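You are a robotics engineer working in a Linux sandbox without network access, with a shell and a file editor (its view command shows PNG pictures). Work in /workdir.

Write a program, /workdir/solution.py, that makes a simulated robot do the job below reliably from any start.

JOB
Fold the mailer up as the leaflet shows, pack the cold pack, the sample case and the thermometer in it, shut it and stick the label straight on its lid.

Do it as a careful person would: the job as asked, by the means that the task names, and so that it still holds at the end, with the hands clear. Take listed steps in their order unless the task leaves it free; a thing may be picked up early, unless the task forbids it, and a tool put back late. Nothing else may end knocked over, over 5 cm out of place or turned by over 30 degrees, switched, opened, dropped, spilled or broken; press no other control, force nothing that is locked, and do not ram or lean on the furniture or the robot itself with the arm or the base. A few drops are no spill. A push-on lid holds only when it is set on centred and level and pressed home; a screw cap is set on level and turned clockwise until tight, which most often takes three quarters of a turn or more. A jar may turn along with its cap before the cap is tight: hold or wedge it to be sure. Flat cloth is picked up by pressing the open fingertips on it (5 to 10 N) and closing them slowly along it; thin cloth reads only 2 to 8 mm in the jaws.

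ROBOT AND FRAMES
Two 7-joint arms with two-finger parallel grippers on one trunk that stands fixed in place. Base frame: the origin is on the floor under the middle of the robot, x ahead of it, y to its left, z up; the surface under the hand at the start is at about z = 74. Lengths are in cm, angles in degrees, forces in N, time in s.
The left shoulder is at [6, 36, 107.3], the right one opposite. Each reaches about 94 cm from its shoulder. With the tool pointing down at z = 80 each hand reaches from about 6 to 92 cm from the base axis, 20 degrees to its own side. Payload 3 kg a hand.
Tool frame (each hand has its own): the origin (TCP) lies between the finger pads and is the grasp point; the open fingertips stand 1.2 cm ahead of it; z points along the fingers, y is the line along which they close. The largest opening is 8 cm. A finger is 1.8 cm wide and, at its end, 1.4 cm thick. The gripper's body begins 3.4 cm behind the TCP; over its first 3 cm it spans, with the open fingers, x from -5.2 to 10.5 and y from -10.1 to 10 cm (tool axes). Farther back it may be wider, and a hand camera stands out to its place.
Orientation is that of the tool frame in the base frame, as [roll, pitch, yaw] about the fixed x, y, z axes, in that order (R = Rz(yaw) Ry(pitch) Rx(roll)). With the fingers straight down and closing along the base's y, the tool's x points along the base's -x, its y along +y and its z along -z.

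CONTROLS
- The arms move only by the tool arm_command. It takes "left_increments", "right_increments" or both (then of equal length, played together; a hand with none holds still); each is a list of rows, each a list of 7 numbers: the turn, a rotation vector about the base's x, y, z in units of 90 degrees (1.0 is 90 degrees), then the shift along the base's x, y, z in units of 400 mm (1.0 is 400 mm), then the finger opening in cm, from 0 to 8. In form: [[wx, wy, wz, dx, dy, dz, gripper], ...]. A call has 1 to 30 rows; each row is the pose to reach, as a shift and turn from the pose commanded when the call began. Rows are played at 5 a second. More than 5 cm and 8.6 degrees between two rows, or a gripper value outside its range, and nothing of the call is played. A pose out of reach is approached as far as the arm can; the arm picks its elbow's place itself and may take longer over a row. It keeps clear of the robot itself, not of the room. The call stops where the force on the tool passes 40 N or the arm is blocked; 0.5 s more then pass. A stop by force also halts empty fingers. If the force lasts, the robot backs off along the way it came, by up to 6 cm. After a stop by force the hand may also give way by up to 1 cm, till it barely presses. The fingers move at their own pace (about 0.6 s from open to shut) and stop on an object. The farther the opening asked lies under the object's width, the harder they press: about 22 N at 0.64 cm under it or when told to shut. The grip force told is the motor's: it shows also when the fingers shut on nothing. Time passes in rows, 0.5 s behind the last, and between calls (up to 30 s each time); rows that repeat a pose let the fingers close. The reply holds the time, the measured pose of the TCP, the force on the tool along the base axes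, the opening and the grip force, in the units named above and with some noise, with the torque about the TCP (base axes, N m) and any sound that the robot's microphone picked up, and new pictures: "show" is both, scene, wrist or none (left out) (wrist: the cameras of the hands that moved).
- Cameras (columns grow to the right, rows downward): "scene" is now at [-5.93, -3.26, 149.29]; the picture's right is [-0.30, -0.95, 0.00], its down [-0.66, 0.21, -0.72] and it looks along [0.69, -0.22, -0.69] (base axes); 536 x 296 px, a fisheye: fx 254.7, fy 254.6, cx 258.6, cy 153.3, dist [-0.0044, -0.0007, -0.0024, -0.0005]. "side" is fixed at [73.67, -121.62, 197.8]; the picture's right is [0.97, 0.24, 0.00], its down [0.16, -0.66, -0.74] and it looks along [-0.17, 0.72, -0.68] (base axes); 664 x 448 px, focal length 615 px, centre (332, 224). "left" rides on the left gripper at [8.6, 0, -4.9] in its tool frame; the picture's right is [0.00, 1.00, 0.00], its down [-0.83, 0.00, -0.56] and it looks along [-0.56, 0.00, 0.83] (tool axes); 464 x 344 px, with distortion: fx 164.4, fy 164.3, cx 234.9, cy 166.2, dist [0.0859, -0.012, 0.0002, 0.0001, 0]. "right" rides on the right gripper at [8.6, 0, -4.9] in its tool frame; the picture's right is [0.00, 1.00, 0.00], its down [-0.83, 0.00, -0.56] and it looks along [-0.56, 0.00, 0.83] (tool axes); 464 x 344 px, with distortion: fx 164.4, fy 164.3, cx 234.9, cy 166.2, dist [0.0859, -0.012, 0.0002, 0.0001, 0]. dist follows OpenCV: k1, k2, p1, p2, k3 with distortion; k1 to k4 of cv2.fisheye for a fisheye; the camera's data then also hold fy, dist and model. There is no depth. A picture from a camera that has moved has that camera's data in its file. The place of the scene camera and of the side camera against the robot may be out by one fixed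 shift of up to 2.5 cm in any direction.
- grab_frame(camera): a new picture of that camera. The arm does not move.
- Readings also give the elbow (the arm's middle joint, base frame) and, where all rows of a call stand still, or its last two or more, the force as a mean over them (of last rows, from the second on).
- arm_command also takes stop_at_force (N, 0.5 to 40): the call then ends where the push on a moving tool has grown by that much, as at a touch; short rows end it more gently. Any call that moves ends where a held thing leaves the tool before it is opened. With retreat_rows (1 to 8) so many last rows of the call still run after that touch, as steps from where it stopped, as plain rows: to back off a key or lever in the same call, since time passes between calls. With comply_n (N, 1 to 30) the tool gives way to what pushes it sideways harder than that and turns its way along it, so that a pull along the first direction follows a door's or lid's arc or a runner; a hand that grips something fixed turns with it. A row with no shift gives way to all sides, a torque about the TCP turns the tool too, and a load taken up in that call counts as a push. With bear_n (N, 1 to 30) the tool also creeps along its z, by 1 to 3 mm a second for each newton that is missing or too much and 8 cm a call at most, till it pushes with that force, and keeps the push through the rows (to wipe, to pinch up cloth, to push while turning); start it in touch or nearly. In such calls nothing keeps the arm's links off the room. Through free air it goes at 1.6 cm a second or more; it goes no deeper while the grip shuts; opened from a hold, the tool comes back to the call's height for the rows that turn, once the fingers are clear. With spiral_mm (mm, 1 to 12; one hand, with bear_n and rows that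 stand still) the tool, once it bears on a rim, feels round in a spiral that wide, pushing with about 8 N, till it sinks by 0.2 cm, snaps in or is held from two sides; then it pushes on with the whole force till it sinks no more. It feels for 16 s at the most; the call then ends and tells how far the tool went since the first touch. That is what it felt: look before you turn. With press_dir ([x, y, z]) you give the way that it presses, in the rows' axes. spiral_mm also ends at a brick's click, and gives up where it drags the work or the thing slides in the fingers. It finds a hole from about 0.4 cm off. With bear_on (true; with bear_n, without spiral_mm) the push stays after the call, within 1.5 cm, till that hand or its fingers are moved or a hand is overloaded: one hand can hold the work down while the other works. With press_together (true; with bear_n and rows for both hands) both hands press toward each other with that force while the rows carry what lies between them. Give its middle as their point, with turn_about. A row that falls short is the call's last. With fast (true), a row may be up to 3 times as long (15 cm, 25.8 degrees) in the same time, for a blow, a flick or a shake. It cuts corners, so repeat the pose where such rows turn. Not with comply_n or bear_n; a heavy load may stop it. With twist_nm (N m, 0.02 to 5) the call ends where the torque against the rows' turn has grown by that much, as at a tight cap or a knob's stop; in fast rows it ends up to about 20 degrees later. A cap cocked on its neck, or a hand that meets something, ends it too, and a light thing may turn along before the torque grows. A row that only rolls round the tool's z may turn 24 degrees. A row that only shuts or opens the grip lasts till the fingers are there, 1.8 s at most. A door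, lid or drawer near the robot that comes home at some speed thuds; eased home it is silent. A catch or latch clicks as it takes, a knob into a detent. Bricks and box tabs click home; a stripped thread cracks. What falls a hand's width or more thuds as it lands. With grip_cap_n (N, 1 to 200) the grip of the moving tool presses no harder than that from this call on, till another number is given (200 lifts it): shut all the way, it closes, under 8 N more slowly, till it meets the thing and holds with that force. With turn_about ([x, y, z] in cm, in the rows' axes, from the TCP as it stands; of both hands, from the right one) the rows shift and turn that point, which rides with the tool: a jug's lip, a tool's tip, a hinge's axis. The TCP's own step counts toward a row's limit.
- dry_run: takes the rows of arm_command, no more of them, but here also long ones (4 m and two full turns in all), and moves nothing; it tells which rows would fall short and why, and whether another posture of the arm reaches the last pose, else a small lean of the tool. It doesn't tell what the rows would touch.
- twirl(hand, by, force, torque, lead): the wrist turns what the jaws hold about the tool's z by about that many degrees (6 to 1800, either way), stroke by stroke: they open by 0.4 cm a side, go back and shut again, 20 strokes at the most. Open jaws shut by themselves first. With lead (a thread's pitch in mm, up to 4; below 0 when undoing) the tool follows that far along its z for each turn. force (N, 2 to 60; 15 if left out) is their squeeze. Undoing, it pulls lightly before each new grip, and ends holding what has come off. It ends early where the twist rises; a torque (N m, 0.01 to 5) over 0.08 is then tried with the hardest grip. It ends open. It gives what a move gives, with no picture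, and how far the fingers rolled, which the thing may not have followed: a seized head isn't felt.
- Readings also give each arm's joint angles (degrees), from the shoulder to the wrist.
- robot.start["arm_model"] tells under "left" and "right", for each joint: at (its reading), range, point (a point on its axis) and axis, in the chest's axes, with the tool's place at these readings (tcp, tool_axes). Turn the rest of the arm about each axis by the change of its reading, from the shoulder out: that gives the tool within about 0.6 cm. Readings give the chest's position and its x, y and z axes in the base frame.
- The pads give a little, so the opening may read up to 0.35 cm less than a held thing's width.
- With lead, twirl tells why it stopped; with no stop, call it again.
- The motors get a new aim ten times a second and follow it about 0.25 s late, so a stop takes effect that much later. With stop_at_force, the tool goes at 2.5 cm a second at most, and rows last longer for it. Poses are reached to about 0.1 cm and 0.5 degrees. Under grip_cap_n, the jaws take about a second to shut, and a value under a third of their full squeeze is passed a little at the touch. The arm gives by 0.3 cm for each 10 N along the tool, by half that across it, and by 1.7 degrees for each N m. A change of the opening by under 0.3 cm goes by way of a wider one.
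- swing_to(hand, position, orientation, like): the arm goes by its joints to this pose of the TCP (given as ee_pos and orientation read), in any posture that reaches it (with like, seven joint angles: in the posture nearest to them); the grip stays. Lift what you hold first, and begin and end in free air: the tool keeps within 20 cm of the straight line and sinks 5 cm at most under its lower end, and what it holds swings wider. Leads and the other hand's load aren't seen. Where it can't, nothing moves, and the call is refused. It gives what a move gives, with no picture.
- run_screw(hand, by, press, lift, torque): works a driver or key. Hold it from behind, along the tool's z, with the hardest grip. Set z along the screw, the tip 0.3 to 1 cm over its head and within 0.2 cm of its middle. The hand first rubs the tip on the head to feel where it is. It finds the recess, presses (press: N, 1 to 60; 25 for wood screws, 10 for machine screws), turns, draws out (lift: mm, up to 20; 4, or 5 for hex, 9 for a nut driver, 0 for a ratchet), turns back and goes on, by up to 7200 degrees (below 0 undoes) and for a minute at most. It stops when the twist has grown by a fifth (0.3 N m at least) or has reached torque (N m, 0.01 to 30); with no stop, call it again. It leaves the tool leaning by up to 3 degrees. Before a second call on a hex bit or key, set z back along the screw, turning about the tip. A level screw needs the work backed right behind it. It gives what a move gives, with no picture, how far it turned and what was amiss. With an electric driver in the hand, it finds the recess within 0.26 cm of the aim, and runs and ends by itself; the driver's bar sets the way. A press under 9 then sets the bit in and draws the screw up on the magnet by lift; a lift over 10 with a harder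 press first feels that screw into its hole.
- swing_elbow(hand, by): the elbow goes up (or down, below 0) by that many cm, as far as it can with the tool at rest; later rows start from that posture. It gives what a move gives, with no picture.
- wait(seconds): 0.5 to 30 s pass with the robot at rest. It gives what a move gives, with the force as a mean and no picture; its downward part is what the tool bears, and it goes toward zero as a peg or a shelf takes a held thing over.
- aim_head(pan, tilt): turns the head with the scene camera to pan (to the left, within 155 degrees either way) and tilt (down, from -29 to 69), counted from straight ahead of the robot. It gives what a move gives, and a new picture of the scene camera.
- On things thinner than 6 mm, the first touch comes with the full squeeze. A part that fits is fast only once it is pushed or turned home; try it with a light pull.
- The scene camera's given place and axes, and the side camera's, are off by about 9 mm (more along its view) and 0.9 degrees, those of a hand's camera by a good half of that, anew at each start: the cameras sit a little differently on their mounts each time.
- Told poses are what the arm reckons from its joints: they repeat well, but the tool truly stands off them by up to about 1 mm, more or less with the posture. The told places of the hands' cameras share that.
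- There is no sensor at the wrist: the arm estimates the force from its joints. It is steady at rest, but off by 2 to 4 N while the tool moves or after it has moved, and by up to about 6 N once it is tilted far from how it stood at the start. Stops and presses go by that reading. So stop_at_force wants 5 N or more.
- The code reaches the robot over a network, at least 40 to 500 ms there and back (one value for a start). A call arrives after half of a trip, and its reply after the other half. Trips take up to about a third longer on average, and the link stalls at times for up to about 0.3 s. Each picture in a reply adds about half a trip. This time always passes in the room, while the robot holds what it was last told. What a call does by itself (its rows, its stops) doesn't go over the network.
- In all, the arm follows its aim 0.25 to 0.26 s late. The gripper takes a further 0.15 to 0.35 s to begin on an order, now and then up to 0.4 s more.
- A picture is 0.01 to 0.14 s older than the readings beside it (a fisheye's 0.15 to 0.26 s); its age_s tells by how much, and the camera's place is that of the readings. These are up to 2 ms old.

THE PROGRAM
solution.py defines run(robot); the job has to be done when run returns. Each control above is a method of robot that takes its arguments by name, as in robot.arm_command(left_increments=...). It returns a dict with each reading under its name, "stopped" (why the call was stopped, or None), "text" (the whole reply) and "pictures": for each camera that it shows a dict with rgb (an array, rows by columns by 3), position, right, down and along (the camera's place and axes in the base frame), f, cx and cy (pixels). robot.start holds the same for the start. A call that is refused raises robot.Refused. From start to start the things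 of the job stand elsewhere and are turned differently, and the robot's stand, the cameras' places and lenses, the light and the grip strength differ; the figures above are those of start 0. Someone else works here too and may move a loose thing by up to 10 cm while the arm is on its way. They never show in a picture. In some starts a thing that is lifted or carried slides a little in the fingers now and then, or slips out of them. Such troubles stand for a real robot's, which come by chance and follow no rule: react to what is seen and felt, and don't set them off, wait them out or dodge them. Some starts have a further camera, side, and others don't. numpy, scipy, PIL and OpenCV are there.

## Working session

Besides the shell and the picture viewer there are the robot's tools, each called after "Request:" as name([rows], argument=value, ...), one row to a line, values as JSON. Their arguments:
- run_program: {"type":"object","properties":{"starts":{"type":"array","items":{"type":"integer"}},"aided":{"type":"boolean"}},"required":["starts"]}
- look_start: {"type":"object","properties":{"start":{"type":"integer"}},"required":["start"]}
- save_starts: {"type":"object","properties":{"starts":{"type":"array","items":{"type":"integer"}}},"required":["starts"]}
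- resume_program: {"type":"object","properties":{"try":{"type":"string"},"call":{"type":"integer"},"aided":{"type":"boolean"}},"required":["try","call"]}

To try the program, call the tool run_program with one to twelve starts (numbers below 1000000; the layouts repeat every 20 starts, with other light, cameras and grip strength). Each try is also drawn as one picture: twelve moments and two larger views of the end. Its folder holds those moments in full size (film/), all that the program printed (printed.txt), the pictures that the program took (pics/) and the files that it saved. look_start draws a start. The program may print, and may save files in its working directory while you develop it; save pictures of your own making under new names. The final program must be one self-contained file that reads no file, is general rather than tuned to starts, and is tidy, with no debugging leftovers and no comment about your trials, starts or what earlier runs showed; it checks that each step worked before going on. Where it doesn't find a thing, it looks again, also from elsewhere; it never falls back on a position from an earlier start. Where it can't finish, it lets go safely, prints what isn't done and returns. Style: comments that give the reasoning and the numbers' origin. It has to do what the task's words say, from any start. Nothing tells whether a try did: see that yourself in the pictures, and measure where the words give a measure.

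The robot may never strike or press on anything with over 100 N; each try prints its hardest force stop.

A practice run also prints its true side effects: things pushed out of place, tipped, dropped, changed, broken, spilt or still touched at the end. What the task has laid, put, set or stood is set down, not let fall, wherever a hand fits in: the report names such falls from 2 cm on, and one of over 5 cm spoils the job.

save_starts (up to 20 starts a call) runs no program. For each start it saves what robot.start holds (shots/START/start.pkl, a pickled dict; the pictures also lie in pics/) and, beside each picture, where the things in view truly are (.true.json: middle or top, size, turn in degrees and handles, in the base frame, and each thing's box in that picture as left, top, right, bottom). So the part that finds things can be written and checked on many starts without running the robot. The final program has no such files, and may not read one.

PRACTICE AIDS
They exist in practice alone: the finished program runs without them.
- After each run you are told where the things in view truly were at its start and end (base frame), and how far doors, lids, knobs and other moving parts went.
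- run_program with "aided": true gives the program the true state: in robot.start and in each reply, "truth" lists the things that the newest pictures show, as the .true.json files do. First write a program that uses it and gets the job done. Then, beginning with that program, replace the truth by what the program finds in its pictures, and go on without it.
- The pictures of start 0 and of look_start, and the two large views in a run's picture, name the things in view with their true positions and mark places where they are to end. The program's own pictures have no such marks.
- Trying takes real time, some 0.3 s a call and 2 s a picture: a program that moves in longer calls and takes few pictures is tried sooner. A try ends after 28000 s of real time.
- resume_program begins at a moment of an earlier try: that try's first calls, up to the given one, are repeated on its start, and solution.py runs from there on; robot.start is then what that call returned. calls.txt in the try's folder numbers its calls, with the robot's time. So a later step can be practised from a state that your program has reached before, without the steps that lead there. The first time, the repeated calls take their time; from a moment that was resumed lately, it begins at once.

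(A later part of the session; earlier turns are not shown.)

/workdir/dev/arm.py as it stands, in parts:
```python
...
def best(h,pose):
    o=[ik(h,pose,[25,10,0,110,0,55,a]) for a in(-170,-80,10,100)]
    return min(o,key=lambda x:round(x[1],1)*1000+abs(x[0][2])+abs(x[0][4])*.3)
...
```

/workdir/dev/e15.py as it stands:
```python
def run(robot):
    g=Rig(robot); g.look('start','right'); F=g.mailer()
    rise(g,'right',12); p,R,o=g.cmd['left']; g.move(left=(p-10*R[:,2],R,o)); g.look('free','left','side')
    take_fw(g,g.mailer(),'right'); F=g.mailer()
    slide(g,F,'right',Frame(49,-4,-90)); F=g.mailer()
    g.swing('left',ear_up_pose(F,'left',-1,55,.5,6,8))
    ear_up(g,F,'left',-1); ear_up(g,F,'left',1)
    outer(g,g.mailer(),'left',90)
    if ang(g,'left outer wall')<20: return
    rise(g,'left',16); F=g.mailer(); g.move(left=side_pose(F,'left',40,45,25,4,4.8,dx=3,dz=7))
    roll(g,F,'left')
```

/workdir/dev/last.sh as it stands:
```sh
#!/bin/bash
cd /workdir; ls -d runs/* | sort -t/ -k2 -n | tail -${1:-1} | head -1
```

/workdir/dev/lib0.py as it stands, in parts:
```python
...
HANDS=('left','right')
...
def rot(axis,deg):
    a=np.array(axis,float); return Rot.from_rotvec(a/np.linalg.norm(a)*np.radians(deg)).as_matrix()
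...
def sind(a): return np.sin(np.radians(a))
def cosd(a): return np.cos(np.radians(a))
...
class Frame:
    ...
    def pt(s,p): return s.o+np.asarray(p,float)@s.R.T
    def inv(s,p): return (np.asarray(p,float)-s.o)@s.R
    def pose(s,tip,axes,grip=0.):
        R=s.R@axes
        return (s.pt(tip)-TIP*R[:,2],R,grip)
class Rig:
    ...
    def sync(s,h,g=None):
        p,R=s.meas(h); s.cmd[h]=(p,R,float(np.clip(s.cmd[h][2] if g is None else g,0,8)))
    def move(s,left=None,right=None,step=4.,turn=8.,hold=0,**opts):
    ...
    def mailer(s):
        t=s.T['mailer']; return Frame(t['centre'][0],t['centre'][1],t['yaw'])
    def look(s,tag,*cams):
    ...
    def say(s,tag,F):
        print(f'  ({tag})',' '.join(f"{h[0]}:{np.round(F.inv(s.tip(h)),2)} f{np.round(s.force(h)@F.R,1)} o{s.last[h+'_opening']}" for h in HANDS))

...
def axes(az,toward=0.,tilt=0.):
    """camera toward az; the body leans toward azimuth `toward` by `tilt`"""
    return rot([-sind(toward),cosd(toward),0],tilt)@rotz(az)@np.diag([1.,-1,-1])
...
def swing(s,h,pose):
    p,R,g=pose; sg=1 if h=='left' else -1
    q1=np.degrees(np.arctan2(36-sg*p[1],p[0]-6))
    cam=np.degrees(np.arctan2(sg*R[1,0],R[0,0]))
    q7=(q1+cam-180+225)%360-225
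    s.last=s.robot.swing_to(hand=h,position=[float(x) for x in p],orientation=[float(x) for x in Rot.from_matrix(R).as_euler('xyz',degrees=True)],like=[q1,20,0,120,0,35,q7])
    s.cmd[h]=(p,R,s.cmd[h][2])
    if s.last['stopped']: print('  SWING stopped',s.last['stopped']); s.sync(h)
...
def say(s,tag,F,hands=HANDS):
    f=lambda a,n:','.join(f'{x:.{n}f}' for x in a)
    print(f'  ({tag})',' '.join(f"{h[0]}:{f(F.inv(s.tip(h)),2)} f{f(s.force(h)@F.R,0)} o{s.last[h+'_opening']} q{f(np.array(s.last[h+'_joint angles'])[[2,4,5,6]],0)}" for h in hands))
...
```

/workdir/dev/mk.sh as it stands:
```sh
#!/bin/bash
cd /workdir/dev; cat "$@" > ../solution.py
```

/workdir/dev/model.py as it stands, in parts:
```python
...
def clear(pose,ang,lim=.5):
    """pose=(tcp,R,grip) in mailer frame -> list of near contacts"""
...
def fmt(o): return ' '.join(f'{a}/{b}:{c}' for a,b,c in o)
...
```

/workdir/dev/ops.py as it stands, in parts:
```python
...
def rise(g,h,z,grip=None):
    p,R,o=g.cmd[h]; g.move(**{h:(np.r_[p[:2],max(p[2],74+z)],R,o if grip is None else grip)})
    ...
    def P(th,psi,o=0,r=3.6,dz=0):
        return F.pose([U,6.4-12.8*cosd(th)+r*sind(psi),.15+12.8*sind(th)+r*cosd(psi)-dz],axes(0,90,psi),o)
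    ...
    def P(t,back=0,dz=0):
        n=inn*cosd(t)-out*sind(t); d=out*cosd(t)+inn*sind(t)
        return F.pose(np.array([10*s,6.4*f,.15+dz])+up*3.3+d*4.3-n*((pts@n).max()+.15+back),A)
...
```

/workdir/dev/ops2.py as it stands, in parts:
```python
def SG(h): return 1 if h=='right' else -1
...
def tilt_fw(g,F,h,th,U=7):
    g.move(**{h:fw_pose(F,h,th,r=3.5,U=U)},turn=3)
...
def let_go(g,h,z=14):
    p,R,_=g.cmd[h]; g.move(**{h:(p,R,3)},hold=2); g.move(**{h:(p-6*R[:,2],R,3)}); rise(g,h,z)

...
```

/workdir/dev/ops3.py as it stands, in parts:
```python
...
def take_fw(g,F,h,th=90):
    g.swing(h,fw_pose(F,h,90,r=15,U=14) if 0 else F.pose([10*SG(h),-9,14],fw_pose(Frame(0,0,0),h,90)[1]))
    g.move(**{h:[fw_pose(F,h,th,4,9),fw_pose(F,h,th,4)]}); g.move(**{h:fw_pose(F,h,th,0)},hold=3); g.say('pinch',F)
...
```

```bash
cd /workdir; cut -c1-230 $(dev/last.sh)/log.txt
```

```text
[start] t=264.6 M [48.6, 6.5, 74.2] -91.0 1 LBE=63.1 LFE=66.0 LLW=-0.7 LOW=1.2 RBE=89.6 RFE=89.6 RIW=99.1 ROW=89.6 RWT=80.2
[free] t=268.0 M [48.6, 6.5, 74.1] -91.0 0 LBE=62.3 LFE=65.4 LLW=-0.7 RBE=89.6 RFE=89.6 RIW=99.1 RLW=-1.1 ROW=89.6 RWT=80.2
  (pinch) l:-16.86,-0.03,13.61 f-3,2,-1 o1.09 q46,50,35,-110 r:6.99,-6.43,3.77 f-1,0,1 o0.26 q-2,27,14,-68
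[slid] t=279.1 M [49.1, -4.1, 74.2] -90.0 0 BW=88.4 FW=88.8 RBE=89.6 RFE=89.6 RIW=99.1 RLW=-1.1 ROW=89.6 RWT=80.2
  (ear) l:-10.31,-4.15,3.06 f0,3,-0 o7.99 q3,25,26,8 r:6.89,-6.57,3.76 f-0,-0,3 o0.26 q3,32,10,-84
[peak] t=286.9 M [49.0, -4.1, 74.2] -90.0 0 FW=89.2 LBE=62.3 LFE=169.3 RBE=89.6 RFE=89.6 RIW=99.1 ROW=89.6 RWT=80.2
[rest] t=289.9 M [49.0, -4.1, 74.2] -90.0 0 FW=89.3 LBE=62.3 LFE=89.8 RBE=89.6 RIW=99.1 ROW=89.6 RWT=80.2
  (ear) l:-10.19,3.90,3.03 f-2,-1,-2 o7.99 q-12,31,-10,24 r:6.97,-6.43,3.76 f-0,2,2 o0.26 q3,32,10,-84
[peak] t=296.5 M [49.3, -4.3, 74.1] -91.0 0 FW=89.3 LBE=166.6 LFE=89.8 LLW=-0.7 RIW=99.1 ROW=89.6 RWT=80.2
[rest] t=299.6 M [49.0, -4.1, 74.2] -90.0 0 FW=89.3 LBE=88.4 LLW=-0.7 RBE=89.6 RIW=99.0 ROW=89.6 RWT=80.2
[pitched] t=304.5 M [49.6, -4.2, 76.4] -90.0 21 BW=88.3 FW=89.8 RBE=89.6 RIW=99.0 RLW=-1.1 ROW=89.6 RWT=80.2
  (under) l:-19.23,-3.83,4.17 f-2,0,0 o7.99 q-11,88,35,-59 r:6.98,-4.19,8.09 f-0,-0,0 o0.26 q-2,24,46,-80
  (down) l:-18.67,-4.46,5.08 f-3,1,-0 o7.99 q-11,88,34,-58 r:7.01,-6.32,3.78 f0,1,5 o0.26 q3,31,10,-83
[down] t=310.4 M [49.2, -4.2, 74.2] -90.0 0 FW=89.3 LBE=88.4 LFE=89.8 LIW=5.5 LOW=12.0 LWT=6.2 RBE=89.6 RIW=99.0 ROW=89.6 RWT=80.2
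  ((25, 45)) l:-16.75,-4.48,8.08 f-6,0,1 o7.99 q-10,84,33,-50
[ow] t=312.3 M [49.2, -4.3, 74.1] -90.0 0 FW=89.3 LBE=88.4 LFE=89.8 LIW=14.1 LOW=18.2 LWT=16.3 RBE=89.6 RIW=99.0 ROW=89.6 RWT=80.2
  ((40, 65)) l:-14.18,-4.53,10.74 f-3,1,-1 o7.99 q-8,80,31,-43
[ow] t=314.1 M [49.1, -4.3, 74.2] -90.0 0 FW=89.3 LFE=89.8 LIW=8.0 LLW=-0.7 LOW=39.9 LWT=14.4 RBE=89.6 RIW=99.0 ROW=89.6 RWT=80.2
  ((55, 85)) l:-11.40,-4.54,12.35 f-3,1,0 o7.99 q-7,79,30,-38
[ow] t=316.0 M [49.1, -4.3, 74.2] -90.0 0 FW=89.3 LBE=88.4 LFE=89.8 LIW=6.1 LLW=-0.7 LOW=58.9 LWT=12.2 RIW=99.0 ROW=89.6 RWT=80.2
  ((72, 108)) l:-7.87,-4.58,13.10 f-4,1,-0 o7.99 q-5,78,28,-34
[ow] t=317.8 M [49.1, -4.3, 74.2] -90.0 0 FW=89.3 LBE=88.6 LFE=89.8 LIW=5.7 LLW=-0.7 LOW=79.0 LWT=11.7 RIW=99.0 ROW=89.6 RWT=80.2
  ((86, 125)) l:-5.13,-4.56,12.79 f-4,3,0 o7.99 q-3,79,27,-32
[ow] t=319.5 M [49.1, -4.3, 74.2] -90.0 0 FW=89.3 LFE=90.1 LIW=9.5 LLW=-0.7 LOW=90.4 LWT=17.3 RIW=99.0 ROW=89.6 RWT=80.2
[rest] t=321.7 M [49.1, -4.2, 74.2] -90.0 0 BW=88.3 FW=89.4 LFE=89.8 LIW=1.4 LOW=43.3 LWT=6.2 RBE=89.6 RIW=99.0 ROW=89.6 RWT=80.2
  (65) l:-20.24,-0.03,7.80 f-4,1,-0 o3.99 q-11,71,32,-42 r:6.87,-6.50,3.77 f-0,-0,4 o0.26 q3,30,10,-82
[roll] t=329.0 M [49.1, -4.2, 74.2] -90.0 0 FW=89.6 LFE=89.8 LIW=1.4 LLW=-0.7 LOW=50.9 LWT=6.2 RBE=89.6 RIW=99.0 ROW=89.6 RWT=80.2
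  (90) l:-17.10,0.03,8.38 f-3,1,-1 o3.99 q-8,77,35,-46 r:6.88,-6.49,3.77 f-0,0,3 o0.26 q3,30,10,-82
[roll] t=331.6 M [49.1, -4.2, 74.2] -90.0 0 FW=89.6 LBE=88.4 LFE=89.8 LIW=1.4 LLW=-0.7 LOW=66.2 LWT=6.3 RIW=99.0 ROW=89.6 RWT=80.2
  (120) l:-12.60,0.02,8.88 f-4,0,-1 o3.96 q-6,78,33,-42 r:6.92,-6.49,3.78 f-1,-0,4 o0.26 q4,31,10,-84
[roll] t=334.6 M [49.1, -4.2, 74.2] -90.0 0 FW=89.6 LBE=89.5 LFE=89.8 LIW=2.4 LLW=-0.7 LOW=89.2 LWT=8.1 RIW=99.0 ROW=89.6 RWT=80.2
  (145) l:-9.56,0.04,7.82 f-4,1,0 o3.96 q-4,81,31,-41 r:6.95,-6.48,3.77 f1,-0,5 o0.26 q4,31,10,-84
[roll] t=337.2 M [49.1, -4.3, 74.2] -90.0 0 FW=89.5 LBE=90.1 LFE=90.0 LIW=11.9 LLW=-0.7 LOW=90.4 LWT=37.6 RIW=99.0 ROW=89.6 RWT=80.2
  (165) l:-8.69,0.03,6.87 f-3,1,2 o4.16 q-3,83,30,-42 r:6.94,-6.48,3.75 f1,-1,6 o0.26 q4,31,10,-84
[roll] t=340.0 M [49.1, -4.3, 74.1] -90.0 0 FW=89.4 LBE=89.8 LFE=89.8 LIW=10.4 LLW=-0.7 LOW=90.2 LWT=57.6 RIW=99.0 ROW=89.6 RWT=80.2
  (180) l:-8.58,-0.01,6.02 f-0,2,3 o4.49 q-2,84,30,-44 r:6.91,-6.49,3.75 f1,-2,5 o0.26 q4,31,10,-84
[roll] t=341.8 M [49.1, -4.3, 74.1] -90.0 0 FW=89.4 LBE=89.7 LFE=89.8 LIW=10.1 LLW=-0.7 LOW=90.1 LWT=71.6 RIW=99.0 ROW=89.6 RWT=80.2
  (200) l:-8.65,-0.03,5.18 f-2,-1,4 o3.99 q-4,76,25,-34 r:6.93,-6.49,3.75 f1,-1,3 o0.26 q4,31,10,-84
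[roll] t=343.8 M [49.1, -4.3, 74.1] -90.0 0 FW=89.4 LBE=90.0 LFE=90.0 LIW=9.4 LLW=-0.7 LOW=90.4 LWT=92.6 RIW=99.0 ROW=89.6 RWT=80.2
  (215) l:-8.56,0.06,4.65 f-1,1,3 o3.83 q-4,38,18,3 r:6.91,-6.47,3.77 f0,1,1 o0.26 q4,31,10,-84
[roll] t=346.8 M [49.1, -4.2, 74.1] -90.0 0 FW=89.3 LBE=90.0 LFE=90.0 LIW=17.0 LLW=-0.7 LOW=90.4 LWT=99.8 RIW=99.0 ROW=89.6 RWT=80.2
  (225) l:-8.57,0.05,3.97 f1,1,6 o3.8 q-1,10,20,27 r:6.91,-6.47,3.76 f0,-2,4 o0.26 q4,31,10,-84
[roll] t=349.4 M [49.1, -4.2, 74.1] -90.0 0 FW=89.3 LBE=90.0 LFE=90.0 LIW=29.9 LOW=90.4 LWT=99.8 RBE=89.6 RIW=99.0 ROW=89.6 RWT=80.2
  (238) l:-8.88,0.01,3.20 f-1,1,2 o3.23 q-5,6,22,32 r:6.92,-6.49,3.76 f0,-2,4 o0.26 q4,31,10,-84
[roll] t=352.1 M [49.0, -4.2, 74.1] -90.0 0 BW=88.2 FW=89.3 LBE=89.6 LFE=89.7 LIW=46.9 LOW=89.7 LWT=98.6 RIW=99.0 ROW=89.6 RWT=80.2
  (2.3) l:-9.32,0.04,3.20 f-2,1,0 o2.31 q-5,6,22,31 r:6.90,-6.46,3.76 f0,-0,3 o0.26 q4,31,10,-84
[close] t=354.3 M [49.1, -4.2, 74.1] -90.0 0 FW=89.4 LBE=90.0 LFE=90.0 LIW=57.8 LLW=-0.6 LOW=90.4 LWT=99.2 RIW=99.0 ROW=89.6 RWT=80.3
  (0) l:-9.50,0.01,3.27 f-1,1,1 o1.91 q-4,7,22,30 r:6.90,-6.47,3.76 f-0,-0,3 o0.26 q4,31,10,-84
[close] t=356.5 M [49.0, -4.2, 74.2] -90.0 0 FW=89.4 LBE=89.6 LFE=89.6 LIW=70.9 LLW=-0.6 LOW=90.0 LWT=91.4 RIW=99.0 ROW=89.6 RWT=80.3
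  (4) l:-9.61,0.04,3.35 f-5,1,3 o1.29 q-1,10,19,26 r:7.03,-6.50,3.76 f2,-1,3 o0.26 q4,31,10,-84
[lean] t=359.4 M [49.0, -4.3, 74.1] -90.0 0 FW=89.4 LBE=89.7 LFE=89.7 LIW=99.0 LOW=90.1 LWT=72.8 RBE=89.6 RIW=99.0 ROW=89.6 RWT=80.3
  (8) l:-9.85,-0.01,3.36 f-1,2,5 o1.06 q3,14,17,22 r:6.94,-6.50,3.73 f2,-1,4 o0.26 q4,31,10,-84
[lean] t=361.8 M [49.0, -4.3, 74.2] -90.0 0 FW=89.3 LBE=89.6 LFE=89.6 LIW=102.4 LOW=89.7 LWT=77.9 RBE=89.6 RIW=99.0 ROW=89.6 RWT=80.3
   TEXT ['heard: click, click']
  (4) l:-9.99,-0.02,3.34 f-1,-1,-0 o0.96 q-1,10,20,26 r:6.88,-6.51,3.74 f-0,-0,5 o0.26 q4,31,10,-84
[lean] t=364.2 M [49.0, -4.2, 74.1] -90.0 0 FW=89.3 LBE=89.6 LFE=89.6 LIW=99.6 LOW=89.7 LWT=80.7 RBE=89.6 RIW=99.0 ROW=89.6 RWT=80.3
  (0) l:-10.01,-0.01,3.32 f-0,1,-1 o0.92 q-5,6,22,31 r:6.89,-6.50,3.74 f0,-1,4 o0.26 q4,31,10,-84
[lean] t=366.6 M [49.0, -4.2, 74.1] -90.0 0 FW=89.3 LBE=89.6 LFE=89.6 LIW=98.1 LLW=-0.6 LOW=89.8 LWT=82.3 RIW=99.0 ROW=89.6 RWT=80.3
[free] t=370.3 M [49.0, -4.2, 74.2] -90.0 0 FW=89.3 LBE=89.6 LFE=89.6 LIW=96.8 LLW=-0.6 LOW=89.6 LWT=82.5 RIW=99.0 ROW=89.6 RWT=80.3
```

```bash
cd /workdir
cat > dev/ops4.py <<'E'
def pack(g,F,name,u,lean,depth=1.0):
    t=g.T[name]; w,l,hh=t['size']; c=t['centre']; h='left'
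    az=(t['yaw']+90-60)%180+60
    W=Frame(c[0],c[1],0); A=axes(az); o=min(8,w+2)
    g.swing(h,W.pose([0,0,12],A)); g.move(left=[W.pose([0,0,4],A,o),W.pose([0,0,hh-depth],A,o)],step=2)
    g.move(left=W.pose([0,0,hh-depth],A,0),hold=3); g.say('grip',W,[h])
    g.move(left=W.pose([0,0,10],A,0),hold=3); g.say('lift',W,[h])
    A=axes(-90,180,lean); z=2.3 if not lean else .35+(hh-depth)*cosd(lean)+w/2*sind(abs(lean))
    g.move(left=[F.pose([u,.4,10],A),F.pose([u,.4,z+1],A)],step=2); g.move(left=F.pose([u,.4,z],A),step=.3); g.say('in',F,[h]); g.look('in',h)
    g.move(left=F.pose([u,.4,z],A,w+.5),hold=3); g.say('open',F,[h]); rise(g,h,12); g.look('out',h,'side'); print(g.T[name])
def lid_frame(F,b=88,l=0):
    G=Frame(0,0,F.yaw); G.o=F.pt([0,6.4+6.3*cosd(b),.15+6.3*sind(b)]); G.R=F.R@rot([1,0,0],b+l-90); return G
def wing_pose(G,h,w,back=0,out_=0,o=None,lean=76):
    s=SG(h); A=axes(90+90*s,90-90*s,lean)
    b=4.5 if w<=90 else 3.1
    ku=9.17+b*cosd(w)+.15*sind(w); kv=-b*sind(w)+.15*cosd(w)
    pad=kv+(1.4 if w<=90 else 0)+back-np.interp(w,[0,15,90],[0,1.1,0])
    if o is None: o=4 if w<=90 else .5-pad
    return G.pose([s*(ku+.2+out_),pad+o/2,6.8],A,o)
def wing(g,F,h):
    G=lid_frame(F); P=lambda *a,**k:wing_pose(G,h,*a,**k); s=SG(h)
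    swing2(g,h,P(0,1.5,5))
    g.move(**{h:[P(0,1.5,3),P(0,1.2)]}); g.say('at',F); g.look('wing',h,'side')
    for w in (15,30,50,70,90,110,130,155):
        g.move(**{h:P(w)},step=.6); g.say(w,F); g.look('wing',h,'side')
    A=axes(90+90*s,90-90*s,76)
    g.move(**{h:G.pose([s*6.3,-.2,6.8],A,0)},hold=3); g.say('shut',F); g.look('wing',h,'side')
def wing_off(g,F,h):
    G=lid_frame(F); P=lambda *a,**k:wing_pose(G,h,*a,**k)
    g.move(**{h:[P(155),P(130),P(110),P(91),P(90,0,2)]},step=.6); g.look('rest',h,'side')
def swing2(s,h,pose,like=None):
    p,R,g=pose
    s.last=s.robot.swing_to(hand=h,position=[float(x) for x in p],orientation=[float(x) for x in Rot.from_matrix(R).as_euler('xyz',degrees=True)],like=like or [0,10,0,115,85,85,-40])
    s.cmd[h]=(p,R,s.cmd[h][2])
    if s.last['stopped']: print('  SWING stopped',s.last['stopped']); s.sync(h)
E
cat > dev/t4.py <<'E'
import sys; sys.path.insert(0,'/workdir/dev')
import builtins
for f in('lib0','ops','ops2','ops3','ops4'): exec(open(f'/workdir/dev/{f}.py').read())
print=builtins.print
import model as M, arm
F0=Frame(0,0,0,0); F=Frame(49,0,-90)
BOX=dict(FW=90,BW=88,LOW=90,LWT=80,LIW=100,LFE=90,LBE=90,ROW=90,RWT=80,RIW=100,RFE=90,RBE=90)
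if __name__=='__main__':
    print(np.array(arm.AM['right']['range']).round())
    for w in (0,15,30,50,70,90,110,130,155):
        print(w,M.fmt(M.clear(wing_pose(lid_frame(F0),'right',w),{**BOX,'RLW':w,'L':np.interp(w,[0,15,90],[0,9,0])},.4)))
    for h in HANDS:
      s=SG(h)
      for up in (1,-1):
        for r in (0,50,100):
            q,e=arm.best(h,F.pose([8*s,6,16],rot([1,0,0],r)@axes(90+90*s*up,90-90*s,76))); print(h,up,r,q.round(),round(e,2),arm.fk(h,q)[2][4:].round().tolist())
E
python3 dev/t4.py
```

```text
[[-164.  164.]
 [ -99.   99.]
 [-164.  164.]
 [   6.  174.]
 [-164.  164.]
 [ -33.  179.]
 [-209.  119.]]
0 f-/RLW:-0.0
15 f-/RLW:-0.01
30 f-/RLW:0.02
50 f-/RLW:0.03
70 f-/RLW:-0.01
90 f-/RLW:0.02
110 f+/L:0.35 f+/RLW:0.35 f-/RLW:0.04
130 f+/L:0.35 u+/L:0.26 f+/RLW:0.35 u+/RLW:0.27 f-/RLW:0.05
155 f+/L:0.35 u+/L:0.27 f+/RLW:0.38 f-/RLW:0.02
left 1 0 [  7.  24.   4. 128.  92.  71.  29.] 0.0 [[51.0, 27.0, 103.0], [51.0, 27.0, 103.0], [55.0, 19.0, 93.0]]
left 1 50 [ 11.  23.   1. 134. 107.  73. -28.] 0.0 [[48.0, 27.0, 101.0], [48.0, 27.0, 101.0], [53.0, 19.0, 92.0]]
left 1 100 [ 10.  28.  -0. 134. 113.  85. -83.] 0.0 [[47.0, 29.0, 98.0], [47.0, 29.0, 98.0], [52.0, 19.0, 90.0]]
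left -1 0 [   7.   24.    4.  128.   92.   71. -151.] 0.0 [[51.0, 27.0, 103.0], [51.0, 27.0, 103.0], [55.0, 19.0, 93.0]]
left -1 50 [  11.   23.    1.  134.  107.   73. -208.] 0.0 [[48.0, 27.0, 101.0], [48.0, 27.0, 101.0], [53.0, 19.0, 92.0]]
left -1 100 [  2.  28.   7. 134. 111.  82.  96.] 0.0 [[47.0, 29.0, 98.0], [47.0, 29.0, 98.0], [52.0, 19.0, 90.0]]
right 1 0 [  7.  24.   4. 128.  92.  71.  29.] 0.0 [[51.0, -27.0, 103.0], [51.0, -27.0, 103.0], [55.0, -19.0, 93.0]]
right 1 50 [ 11.  23.   1. 134. 107.  73. -28.] 0.0 [[48.0, -27.0, 101.0], [48.0, -27.0, 101.0], [53.0, -19.0, 92.0]]
right 1 100 [ 10.  28.  -0. 134. 113.  85. -83.] 0.0 [[47.0, -29.0, 98.0], [47.0, -29.0, 98.0], [52.0, -19.0, 90.0]]
right -1 0 [   7.   24.    4.  128.   92.   71. -151.] 0.0 [[51.0, -27.0, 103.0], [51.0, -27.0, 103.0], [55.0, -19.0, 93.0]]
right -1 50 [  11.   23.    1.  134.  107.   73. -208.] 0.0 [[48.0, -27.0, 101.0], [48.0, -27.0, 101.0], [53.0, -19.0, 92.0]]
right -1 100 [  2.  28.   7. 134. 111.  82.  96.] 0.0 [[47.0, -29.0, 98.0], [47.0, -29.0, 98.0], [52.0, -19.0, 90.0]]
```

```bash
cd /workdir; sed -i 's/\[0,10,0,115,85,85,-40\]/[7,24,4,128,92,71,29]/' dev/ops4.py; cat > dev/e16.py <<'E'
def run(robot):
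    g=Rig(robot); g.look('start','right','scene','left'); F=g.mailer()
    let_go(g,'right',14); g.move(right=F.pose([30,-10,22],axes(0)))
    rise(g,'left',14)
    pack(g,F,'cold pack',4.75,11); pack(g,F,'sample case',-4.7,-11); pack(g,F,'thermometer',0.05,0,.8)
    take_fw(g,g.mailer(),'left'); F=g.mailer(); tilt_fw(g,F,'left',90)
    wing(g,F,'right')
E
dev/mk.sh lib0.py ops.py ops2.py ops3.py ops4.py e16.py
```

```text
(no output)
```

Request:
resume_program(try="035_start14", call=314, aided=true)

```text
start 14: the program ran to its end; ended at 474 s after 76 calls; force stops 6, the hardest at 48 N; side effects: send box front is still touched; send box lid is still touched; send box right dust is still touched; picture: runs/036_start14/film.png
truly, at the start (base frame, cm): mailer middle [47.9, 1.3, 74.1], turned -91.0 degrees; cold pack middle [53.4, 35.4, 74.9], turned -168.0 degrees; mailer inside top [48.3, 1.3, 74.3], turned -91.0 degrees; sample case middle [60.3, 22.5, 75.0], turned -105.0 degrees; thermometer middle [62.5, 43.3, 74.8], turned 110.0 degrees; label middle [47.3, -37.3, 81.5], turned -74.0 degrees; mailer left inner wall middle [48.4, 21.7, 74.1], turned to 0.0 degrees (shut 90.0, open 0.0); mailer right back ear middle [57.0, -11.8, 74.1], turned to 0.0 degrees (shut 90.0, open 0.0); mailer left wall top middle [48.3, 18.3, 74.1], turned to 0.0 degrees (shut 90.0, open 0.0); mailer right outer wall middle [47.5, -12.2, 74.1], turned to 0.0 degrees (shut 90.0, open 0.0); mailer right wall top middle [47.4, -15.7, 74.1], turned to 0.0 degrees (shut 90.0, open 0.0); mailer right lid wing middle [66.7, -10.7, 74.1], turned to 0.0 degrees (shut 90.0, open 0.0); mailer right inner wall middle [47.4, -19.1, 74.1], turned to 0.0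 degrees (shut 90.0, open 0.0); mailer back wall middle [57.4, 1.1, 74.1], turned to -0.0 degrees (shut 90.0, open 0.0); mailer left outer wall middle [48.2, 14.8, 74.1], turned to 0.0 degrees (shut 90.0, open 0.0); mailer lid middle [66.8, 0.8, 74.1], turned to -0.0 degrees (shut 90.0, open 0.0)
truly, at the end (base frame, cm): mailer middle [56.5, -1.4, 74.2], turned -104.0 degrees; cold pack middle [57.2, -4.9, 75.2], turned -108.0 degrees; mailer inside top [56.9, -1.5, 74.3], turned -104.0 degrees; sample case middle [44.5, 1.3, 75.0], turned -103.0 degrees; thermometer middle [50.6, -5.5, 77.8], turned 91.0 degrees; label middle [47.3, -37.3, 81.5], turned -74.0 degrees; mailer right lid wing middle [61.1, -9.6, 86.9], turned to 172.0 degrees (shut 90.0, open 0.0); mailer left inner wall middle [58.8, 8.0, 77.4], turned to 96.6 degrees (shut 90.0, open 0.0); mailer left wall top middle [58.9, 8.4, 80.5], turned to 82.7 degrees (shut 90.0, open 0.0); mailer front wall middle [50.3, 0.1, 77.3], turned to 89.7 degrees (shut 90.0, open 0.0); mailer left outer wall middle [58.9, 8.7, 77.3], turned to 89.6 degrees (shut 90.0, open 0.0); mailer lid middle [63.1, -3.0, 86.7], turned to -0.1 degrees (shut 90.0, open 0.0); mailer right wall top middle [54.1, -11.1, 80.5], turned to 80.4 degrees (shut 90.0, open 0.0); mailer left back ear middle [62.4, 7.5, 77.3], turned to 89.6 degrees (shut 90.0, open 0.0); mailer right back ear middle [57.6, -12.0, 77.3], turned to 89.6 degrees (shut 90.0, open 0.0); mailer tuck flap middle [63.3, -3.0, 95.7], turned to 0.0 degrees (shut 90.0, open 0.0)
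truly, parts that move: mailer left inner wall turns from 90 (shut) to 0 (open) degrees: 0 at the start, 0 to 102.4 on the way, 96.6 at the end; mailer right back ear turns from 90 (shut) to 0 (open) degrees: 0 at the start, 0 to 89.6 on the way, 89.6 at the end; mailer left wall top turns from 90 (shut) to 0 (open) degrees: 0 at the start, 0 to 99.8 on the way, 82.7 at the end; mailer right outer wall turns from 90 (shut) to 0 (open) degrees: 0 at the start, 0 to 89.6 on the way, 89.6 at the end; mailer right wall top turns from 90 (shut) to 0 (open) degrees: 0 at the start, 0 to 80.4 on the way, 80.4 at the end; mailer right lid wing turns from 90 (shut) to 0 (open) degrees: 0 at the start, -1.1 to 172 on the way, 172 at the end; mailer right inner wall turns from 90 (shut) to 0 (open) degrees: 0 at the start, 0 to 99.1 on the way, 98.9 at the end; mailer back wall turns from 90 (shut) to 0 (open) degrees: -0 at the start, -0 to 88.5 on the way, 88.5 at the end
```

```bash
cd /workdir; cat > dev/lg.sh <<'E'
#!/bin/bash
# log of last run without the side-wall angles
cd /workdir; sed -E 's/ [LR](BE|FE|IW|OW|WT)=[-0-9.]+//g' $(dev/last.sh $1)/log.txt | cut -c1-250
E
chmod +x dev/lg.sh; dev/lg.sh
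```

```text
[start] t=370.8 M [49.0, -4.2, 74.2] -90.0 0 FW=89.3 LLW=-0.6
  (grip) l:-0.03,0.02,0.81 f2,1,-1 o4.95 q2,-5,14,-73
  (lift) l:-0.01,0.02,9.96 f2,-0,-0 o4.95 q5,-3,26,-75
  (in) l:4.80,0.44,2.01 f0,0,8 o4.92 q8,9,20,35
[in] t=395.7 M [49.3, -4.3, 74.1] -92.0 0 BW=88.1 FW=89.3 RLW=-1.0
  (open) l:4.79,0.46,2.02 f1,1,0 o5.51 q8,9,20,35
[out] t=399.6 M [49.3, -4.4, 74.1] -92.0 0 BW=88.1 FW=89.3 RLW=-1.0
{'name': 'cold pack', 'centre': [49.5, -9.2, 75.2], 'size': [5.0, 9.0, 1.8], 'yaw': -90.0, 'tilt': 0, 'foot_top_z': [74.3, 76.1]}
  (grip) l:-0.02,0.01,0.99 f2,-0,2 o5.12 q-0,0,28,11
  (lift) l:-0.02,0.00,9.99 f2,-0,-0 o5.12 q-0,0,37,11
   RESYNC left 4.34 stopped in row 18 (left hand): the force on the tool passed its limit at 40 N (the readings are from after the stop); the commanded pose is now the measured one
   RESYNC left 5.31 stopped in row 8 (left hand): the force on the tool passed its limit at 46 N (the readings are from after the stop); the commanded pose is now the measured one
  (in) l:-4.28,1.03,7.08 f1,1,1 o5.28 q2,-12,38,49
[in] t=415.9 M [56.3, -1.1, 74.1] -103.0 0 BW=88.1 FW=91.1 L=-1.0
   RESYNC left 5.29 stopped in row 2 (left hand): the force on the tool passed its limit at 40 N (the readings are from after the stop); the commanded pose is now the measured one
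  (open) l:-4.17,1.24,7.02 f-2,1,5 o6.01 q2,-12,38,49
[out] t=418.8 M [56.4, -1.5, 74.1] -104.0 0 BW=88.1 FW=91.2 L=-0.9
{'name': 'sample case', 'centre': [46.5, 0.6, 78.2], 'size': [5.2, 10.0, 2.0], 'yaw': -104.0, 'tilt': 44, 'foot_top_z': [74.0, 82.4]}
  (grip) l:-0.00,0.00,0.83 f0,1,2 o3.14 q-2,3,24,11
  (lift) l:-0.00,0.00,10.02 f2,0,-0 o3.14 q-3,2,34,11
   RESYNC left 4.95 stopped in row 28 (left hand): the force on the tool passed its limit at 40 N (the readings are from after the stop); the commanded pose is now the measured one
   RESYNC left 4.62 stopped in row 13 (left hand): the force on the tool passed its limit at 45 N (the readings are from after the stop); the commanded pose is now the measured one
  (in) l:0.21,0.80,6.90 f1,1,2 o3.14 q9,-9,32,49
[in] t=437.0 M [56.5, -1.5, 74.1] -103.0 0 BW=88.1 FW=91.2 L=-0.8 RLW=-1.0
   RESYNC left 4.26 stopped in row 3 (left hand): the force on the tool passed its limit at 48 N (the readings are from after the stop); the commanded pose is now the measured one
  (open) l:0.56,0.84,6.51 f2,0,2 o3.73 q9,-9,32,49
[out] t=439.6 M [56.4, -1.6, 74.1] -104.0 0 BW=88.1 FW=90.9 L=-0.8 RLW=-1.0
{'name': 'thermometer', 'centre': [50.4, -5.6, 77.8], 'size': [3.2, 7.0, 1.6], 'yaw': 90.0, 'tilt': 90, 'foot_top_z': [74.3, 81.3]}
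  (pinch) l:-7.07,-6.37,3.81 f-1,2,0 o0.26 q4,15,22,-86 r:35.83,-9.02,21.90 f-0,-0,-1 o0.0 q-15,-11,47,-79
  (at) l:-7.00,-6.37,3.80 f-4,1,2 o0.26 q4,15,22,-86 r:13.90,11.62,13.07 f-5,-3,-0 o3.99 q1,95,71,32
[wing] t=453.8 M [56.4, -1.6, 74.2] -104.0 0 BW=88.1 FW=90.1 LLW=-0.8 L=-0.7 RLW=-1.0
  (15) l:-6.98,-6.46,3.81 f-3,-2,4 o0.26 q4,15,22,-87 r:13.83,8.12,13.12 f-3,0,-3 o3.96 q2,97,70,28
[wing] t=456.4 M [56.3, -1.6, 74.2] -105.0 0 BW=88.3 FW=90.1 RLW=14.6
  (30) l:-7.00,-6.46,3.82 f-1,-1,3 o0.26 q4,16,21,-87 r:13.42,7.29,13.22 f-3,-1,-2 o3.96 q2,98,70,28
[wing] t=458.1 M [56.3, -1.6, 74.3] -104.0 1 FW=90.1 L=5.6 RLW=25.7
  (50) l:-7.01,-6.43,3.83 f-2,-2,5 o0.26 q4,16,21,-87 r:12.46,6.41,13.23 f-2,-2,-3 o3.99 q3,99,69,27
[wing] t=460.1 M [56.4, -1.6, 74.3] -104.0 1 FW=90.1 L=4.6 RLW=44.8
  (70) l:-7.03,-6.39,3.83 f-0,-0,3 o0.26 q4,16,22,-87 r:11.13,5.77,13.23 f-3,-1,-2 o3.99 q4,100,68,27
[wing] t=462.1 M [56.5, -1.5, 74.3] -104.0 1 BW=88.5 FW=90.1 L=2.7 RLW=66.2
  (90) l:-7.03,-6.36,3.82 f0,2,6 o0.26 q4,15,22,-86 r:9.61,5.77,13.24 f-4,-3,-1 o3.99 q5,102,67,27
[wing] t=464.1 M [56.5, -1.5, 74.2] -104.0 0 FW=90.0 L=0.7 RLW=87.2
  (110) l:-7.07,-6.36,3.83 f-2,1,6 o0.26 q4,16,22,-87 r:8.55,5.58,13.28 f-3,-1,-1 o3.46 q5,103,66,27
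[wing] t=466.4 M [56.5, -1.5, 74.2] -103.0 0 FW=89.9 L=0.8 RLW=103.8
  (130) l:-7.09,-6.36,3.83 f-2,-0,5 o0.26 q4,15,22,-86 r:7.55,5.86,13.22 f-2,-2,-2 o2.97 q6,103,65,28
[wing] t=468.7 M [56.6, -1.4, 74.2] -103.0 0 FW=89.8 RLW=122.4
  (155) l:-7.11,-6.36,3.82 f-2,1,3 o0.26 q4,15,22,-86 r:6.76,6.42,13.26 f-2,-3,-0 o1.91 q6,104,65,28
[wing] t=471.2 M [56.6, -1.4, 74.2] -103.0 0 FW=89.7 L=-0.6 RLW=145.7
  (shut) l:-7.14,-6.41,3.82 f-5,-0,4 o0.26 q4,15,22,-87 r:6.47,6.70,13.24 f-2,-1,-1 o0.59 q6,103,65,28
[wing] t=473.3 M [56.5, -1.4, 74.2] -104.0 0 FW=89.7 RLW=172.0
```

```bash
cd /workdir; python3 - <<'E'
s=open('dev/ops4.py').read()
s=s.replace("g.move(left=[F.pose([u,.4,10],A),F.pose([u,.4,z+1],A)],step=2)","v=F.inv(W.o)[1]; g.move(left=[F.pose([-29,v,10],F.R.T@axes(az)),F.pose([-29,-2,10],A),F.pose([u,-1,10],A),F.pose([u,.4,9],A),F.pose([u,.4,z+1],A)],step=2)").replace("else .35+","else .5+")
s+='''
def tuck_fold(g,F,h,peak=112):
    G=lid_frame(F); s=SG(h); A=axes(90+90*s,90-90*s,76)
    pts=np.array([(x,y,-z) for x in(-.875,.875) for y in(-1.4,1.4) for z in(0,1.9)])@A.T
    def P(t,back=0,out_=0):
        d=np.array([0,-sind(t),cosd(t)]); n=np.array([0,-cosd(t),-sind(t)])
        return G.pose(np.array([s*(6.6+out_),0,12.45])+4.1*d-n*((pts@n).max()+.15+back),A,0)
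    g.move(**{h:[P(0,1,5),P(0,1)]})
    for t in (20,45,70,90,peak):
        g.move(**{h:[P(t-12),P(t)]},step=.7); g.say(t,F); g.look('tuck',h,'side')
    g.move(**{h:[P(t) for t in (95,80,65,50)]+[P(50,2,4)]}); g.look('rest',h,'side')
def wall_hold(g,F,h):
    s=SG(h); A=axes(90+90*s,90-90*s,74)
    P=lambda dz,du=0:F.pose([s*(10.1-.24+du),0,6.65+.84+dz],A,8)
    g.move(**{h:[P(4,3),P(.6)]},hold=1); g.move(**{h:P(-.35)},step=.1); g.say('hold',F)
def shut(g,F,h):
    A=axes(-90); r=3.7
    def P(ph,t,back=0):
        e=ph-t; c=np.array([6.62-12.45*cosd(ph),6.45+12.45*sind(ph)])
        d=np.array([-cosd(e),sind(e)]); n=np.array([sind(e),cosd(e)])
        c=c+d*(r if e<=0 else r+1.75)+n*(.15+back)+[-.875 if e<=0 else .875,0]
        return F.pose([0,*c],A)
    g.swing(h,F.pose([12,-2,28],A)); g.move(**{h:[F.pose([0,2,26],A),P(92,55,.5)]})
    for st in [(90,70),(88,88),(82,100),(72,108),(60,110),(48,110),(36,110),(27,110),(22,108),(19,104)]:
        g.move(**{h:P(*st)},step=.6); g.say(st,F); g.look('shut',h,'side')
    g.move(**{h:[P(19,104,1),F.pose([0,-8,14],A)]}); g.look('let',h,'side')
    Q=lambda ph:F.pose([0,6.62-11.6*cosd(ph)+.875,6.6+11.6*sind(ph)],A)
    g.move(**{h:Q(32)})
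    for ph in (20,10,4,0,-1):
        g.move(**{h:Q(ph)},step=.4); g.say(ph,F); g.look('press',h,'side')
    rise(g,h,14); g.look('done',h,'side')
'''
open('dev/ops4.py','w').write(s)
E
cat >> dev/e16.py <<'E'
    let_go(g,'left',16); g.move(left=F.pose([-24,-6,18],axes(180,180,10)))
    wing(g,F,'left'); wing_off(g,F,'right'); tuck_fold(g,F,'right'); wing_off(g,F,'left')
    F=g.mailer(); wall_hold(g,F,'left'); shut(g,F,'right')
    p,R,o=g.cmd['left']; g.move(left=[(p+[0,0,2],R,o),(p+[0,10,10],R,o)]); g.look('end','side','left','right')
E
dev/mk.sh lib0.py ops.py ops2.py ops3.py ops4.py e16.py
```

```text
(no output)
```

Request:
resume_program(try="035_start14", call=314, aided=true)

```text
start 14: the program ran to its end; ended at 599 s after 200 calls; force stops 6, the hardest at 48 N; side effects: send box flap is still touched; sample case was let fall 3 cm into its place; thermometer was let fall 3 cm into its place; picture: runs/037_start14/film.png
truly, at the start (base frame, cm): mailer middle [47.9, 1.3, 74.1], turned -91.0 degrees; cold pack middle [53.4, 35.4, 74.9], turned -168.0 degrees; mailer inside top [48.3, 1.3, 74.3], turned -91.0 degrees; sample case middle [60.3, 22.5, 75.0], turned -105.0 degrees; thermometer middle [62.5, 43.3, 74.8], turned 110.0 degrees; label middle [47.3, -37.3, 81.5], turned -74.0 degrees; mailer left inner wall middle [48.4, 21.7, 74.1], turned to 0.0 degrees (shut 90.0, open 0.0); mailer right back ear middle [57.0, -11.8, 74.1], turned to 0.0 degrees (shut 90.0, open 0.0); mailer left wall top middle [48.3, 18.3, 74.1], turned to 0.0 degrees (shut 90.0, open 0.0); mailer right outer wall middle [47.5, -12.2, 74.1], turned to 0.0 degrees (shut 90.0, open 0.0); mailer right wall top middle [47.4, -15.7, 74.1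], turned to 0.0 degrees (shut 90.0, open 0.0); mailer right lid wing middle [66.7, -10.7, 74.1], turned to 0.0 degrees (shut 90.0, open 0.0); mailer right inner wall middle [47.4, -19.1, 74.1], turned to 0.0 degrees (shut 90.0, open 0.0); mailer back wall middle [57.4, 1.1, 74.1], turned to -0.0 degrees (shut 90.0, open 0.0); mailer left outer wall middle [48.2, 14.8, 74.1], turned to 0.0 degrees (shut 90.0, open 0.0); mailer lid middle [66.8, 0.8, 74.1], turned to -0.0 degrees (shut 90.0, open 0.0)
truly, at the end (base frame, cm): mailer middle [57.7, -1.8, 74.1], turned -99.0 degrees; cold pack middle [58.3, -5.6, 75.2], turned -99.0 degrees; mailer inside top [58.1, -1.9, 74.3], turned -99.0 degrees; sample case middle [44.0, 1.2, 75.0], turned -106.0 degrees; thermometer middle [54.4, -5.6, 76.9], turned 80.0 degrees; label middle [47.3, -37.3, 81.5], turned -74.0 degrees; mailer left wall top middle [59.3, 8.1, 80.5], turned to 82.9 degrees (shut 90.0, open 0.0); mailer left lid wing middle [62.9, 6.1, 86.4], turned to 103.2 degrees (shut 90.0, open 0.0); mailer left outer wall middle [59.3, 8.4, 77.3], turned to 89.6 degrees (shut 90.0, open 0.0); mailer left inner wall middle [59.2, 7.7, 77.4], turned to 96.4 degrees (shut 90.0, open 0.0); mailer left back ear middle [63.1, 7.5, 77.4], turned to 89.5 degrees (shut 90.0, open 0.0); mailer tuck flap middle [60.5, -2.3, 94.0], turned to 55.5 degrees (shut 90.0, open 0.0); mailer front wall middle [51.3, -0.8, 77.3], turned to 89.2 degrees (shut 90.0, open 0.0); mailer lid middle [63.8, -2.8, 86.6], turned to 13.4 degrees (shut 90.0, open 0.0); mailer right lid wing middle [60.2, -11.0, 86.4], turned to 103.2 degrees (shut 90.0, open 0.0); mailer right wall top middle [56.1, -11.7, 80.5], turned to 80.4 degrees (shut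 90.0, open 0.0)
truly, parts that move: mailer left inner wall turns from 90 (shut) to 0 (open) degrees: 0 at the start, 0 to 96.8 on the way, 96.4 at the end; mailer right back ear turns from 90 (shut) to 0 (open) degrees: 0 at the start, 0 to 89.6 on the way, 89.6 at the end; mailer left wall top turns from 90 (shut) to 0 (open) degrees: 0 at the start, 0 to 82.9 on the way, 82.9 at the end; mailer right outer wall turns from 90 (shut) to 0 (open) degrees: 0 at the start, 0 to 89.6 on the way, 89.6 at the end; mailer right wall top turns from 90 (shut) to 0 (open) degrees: 0 at the start, 0 to 80.4 on the way, 80.4 at the end; mailer right lid wing turns from 90 (shut) to 0 (open) degrees: 0 at the start, -1 to 172 on the way, 103.2 at the end; mailer right inner wall turns from 90 (shut) to 0 (open) degrees: 0 at the start, 0 to 99 on the way, 98.9 at the end; mailer back wall turns from 90 (shut) to 0 (open) degrees: -0 at the start, -0 to 88.6 on the way, 84.3 at the end
```

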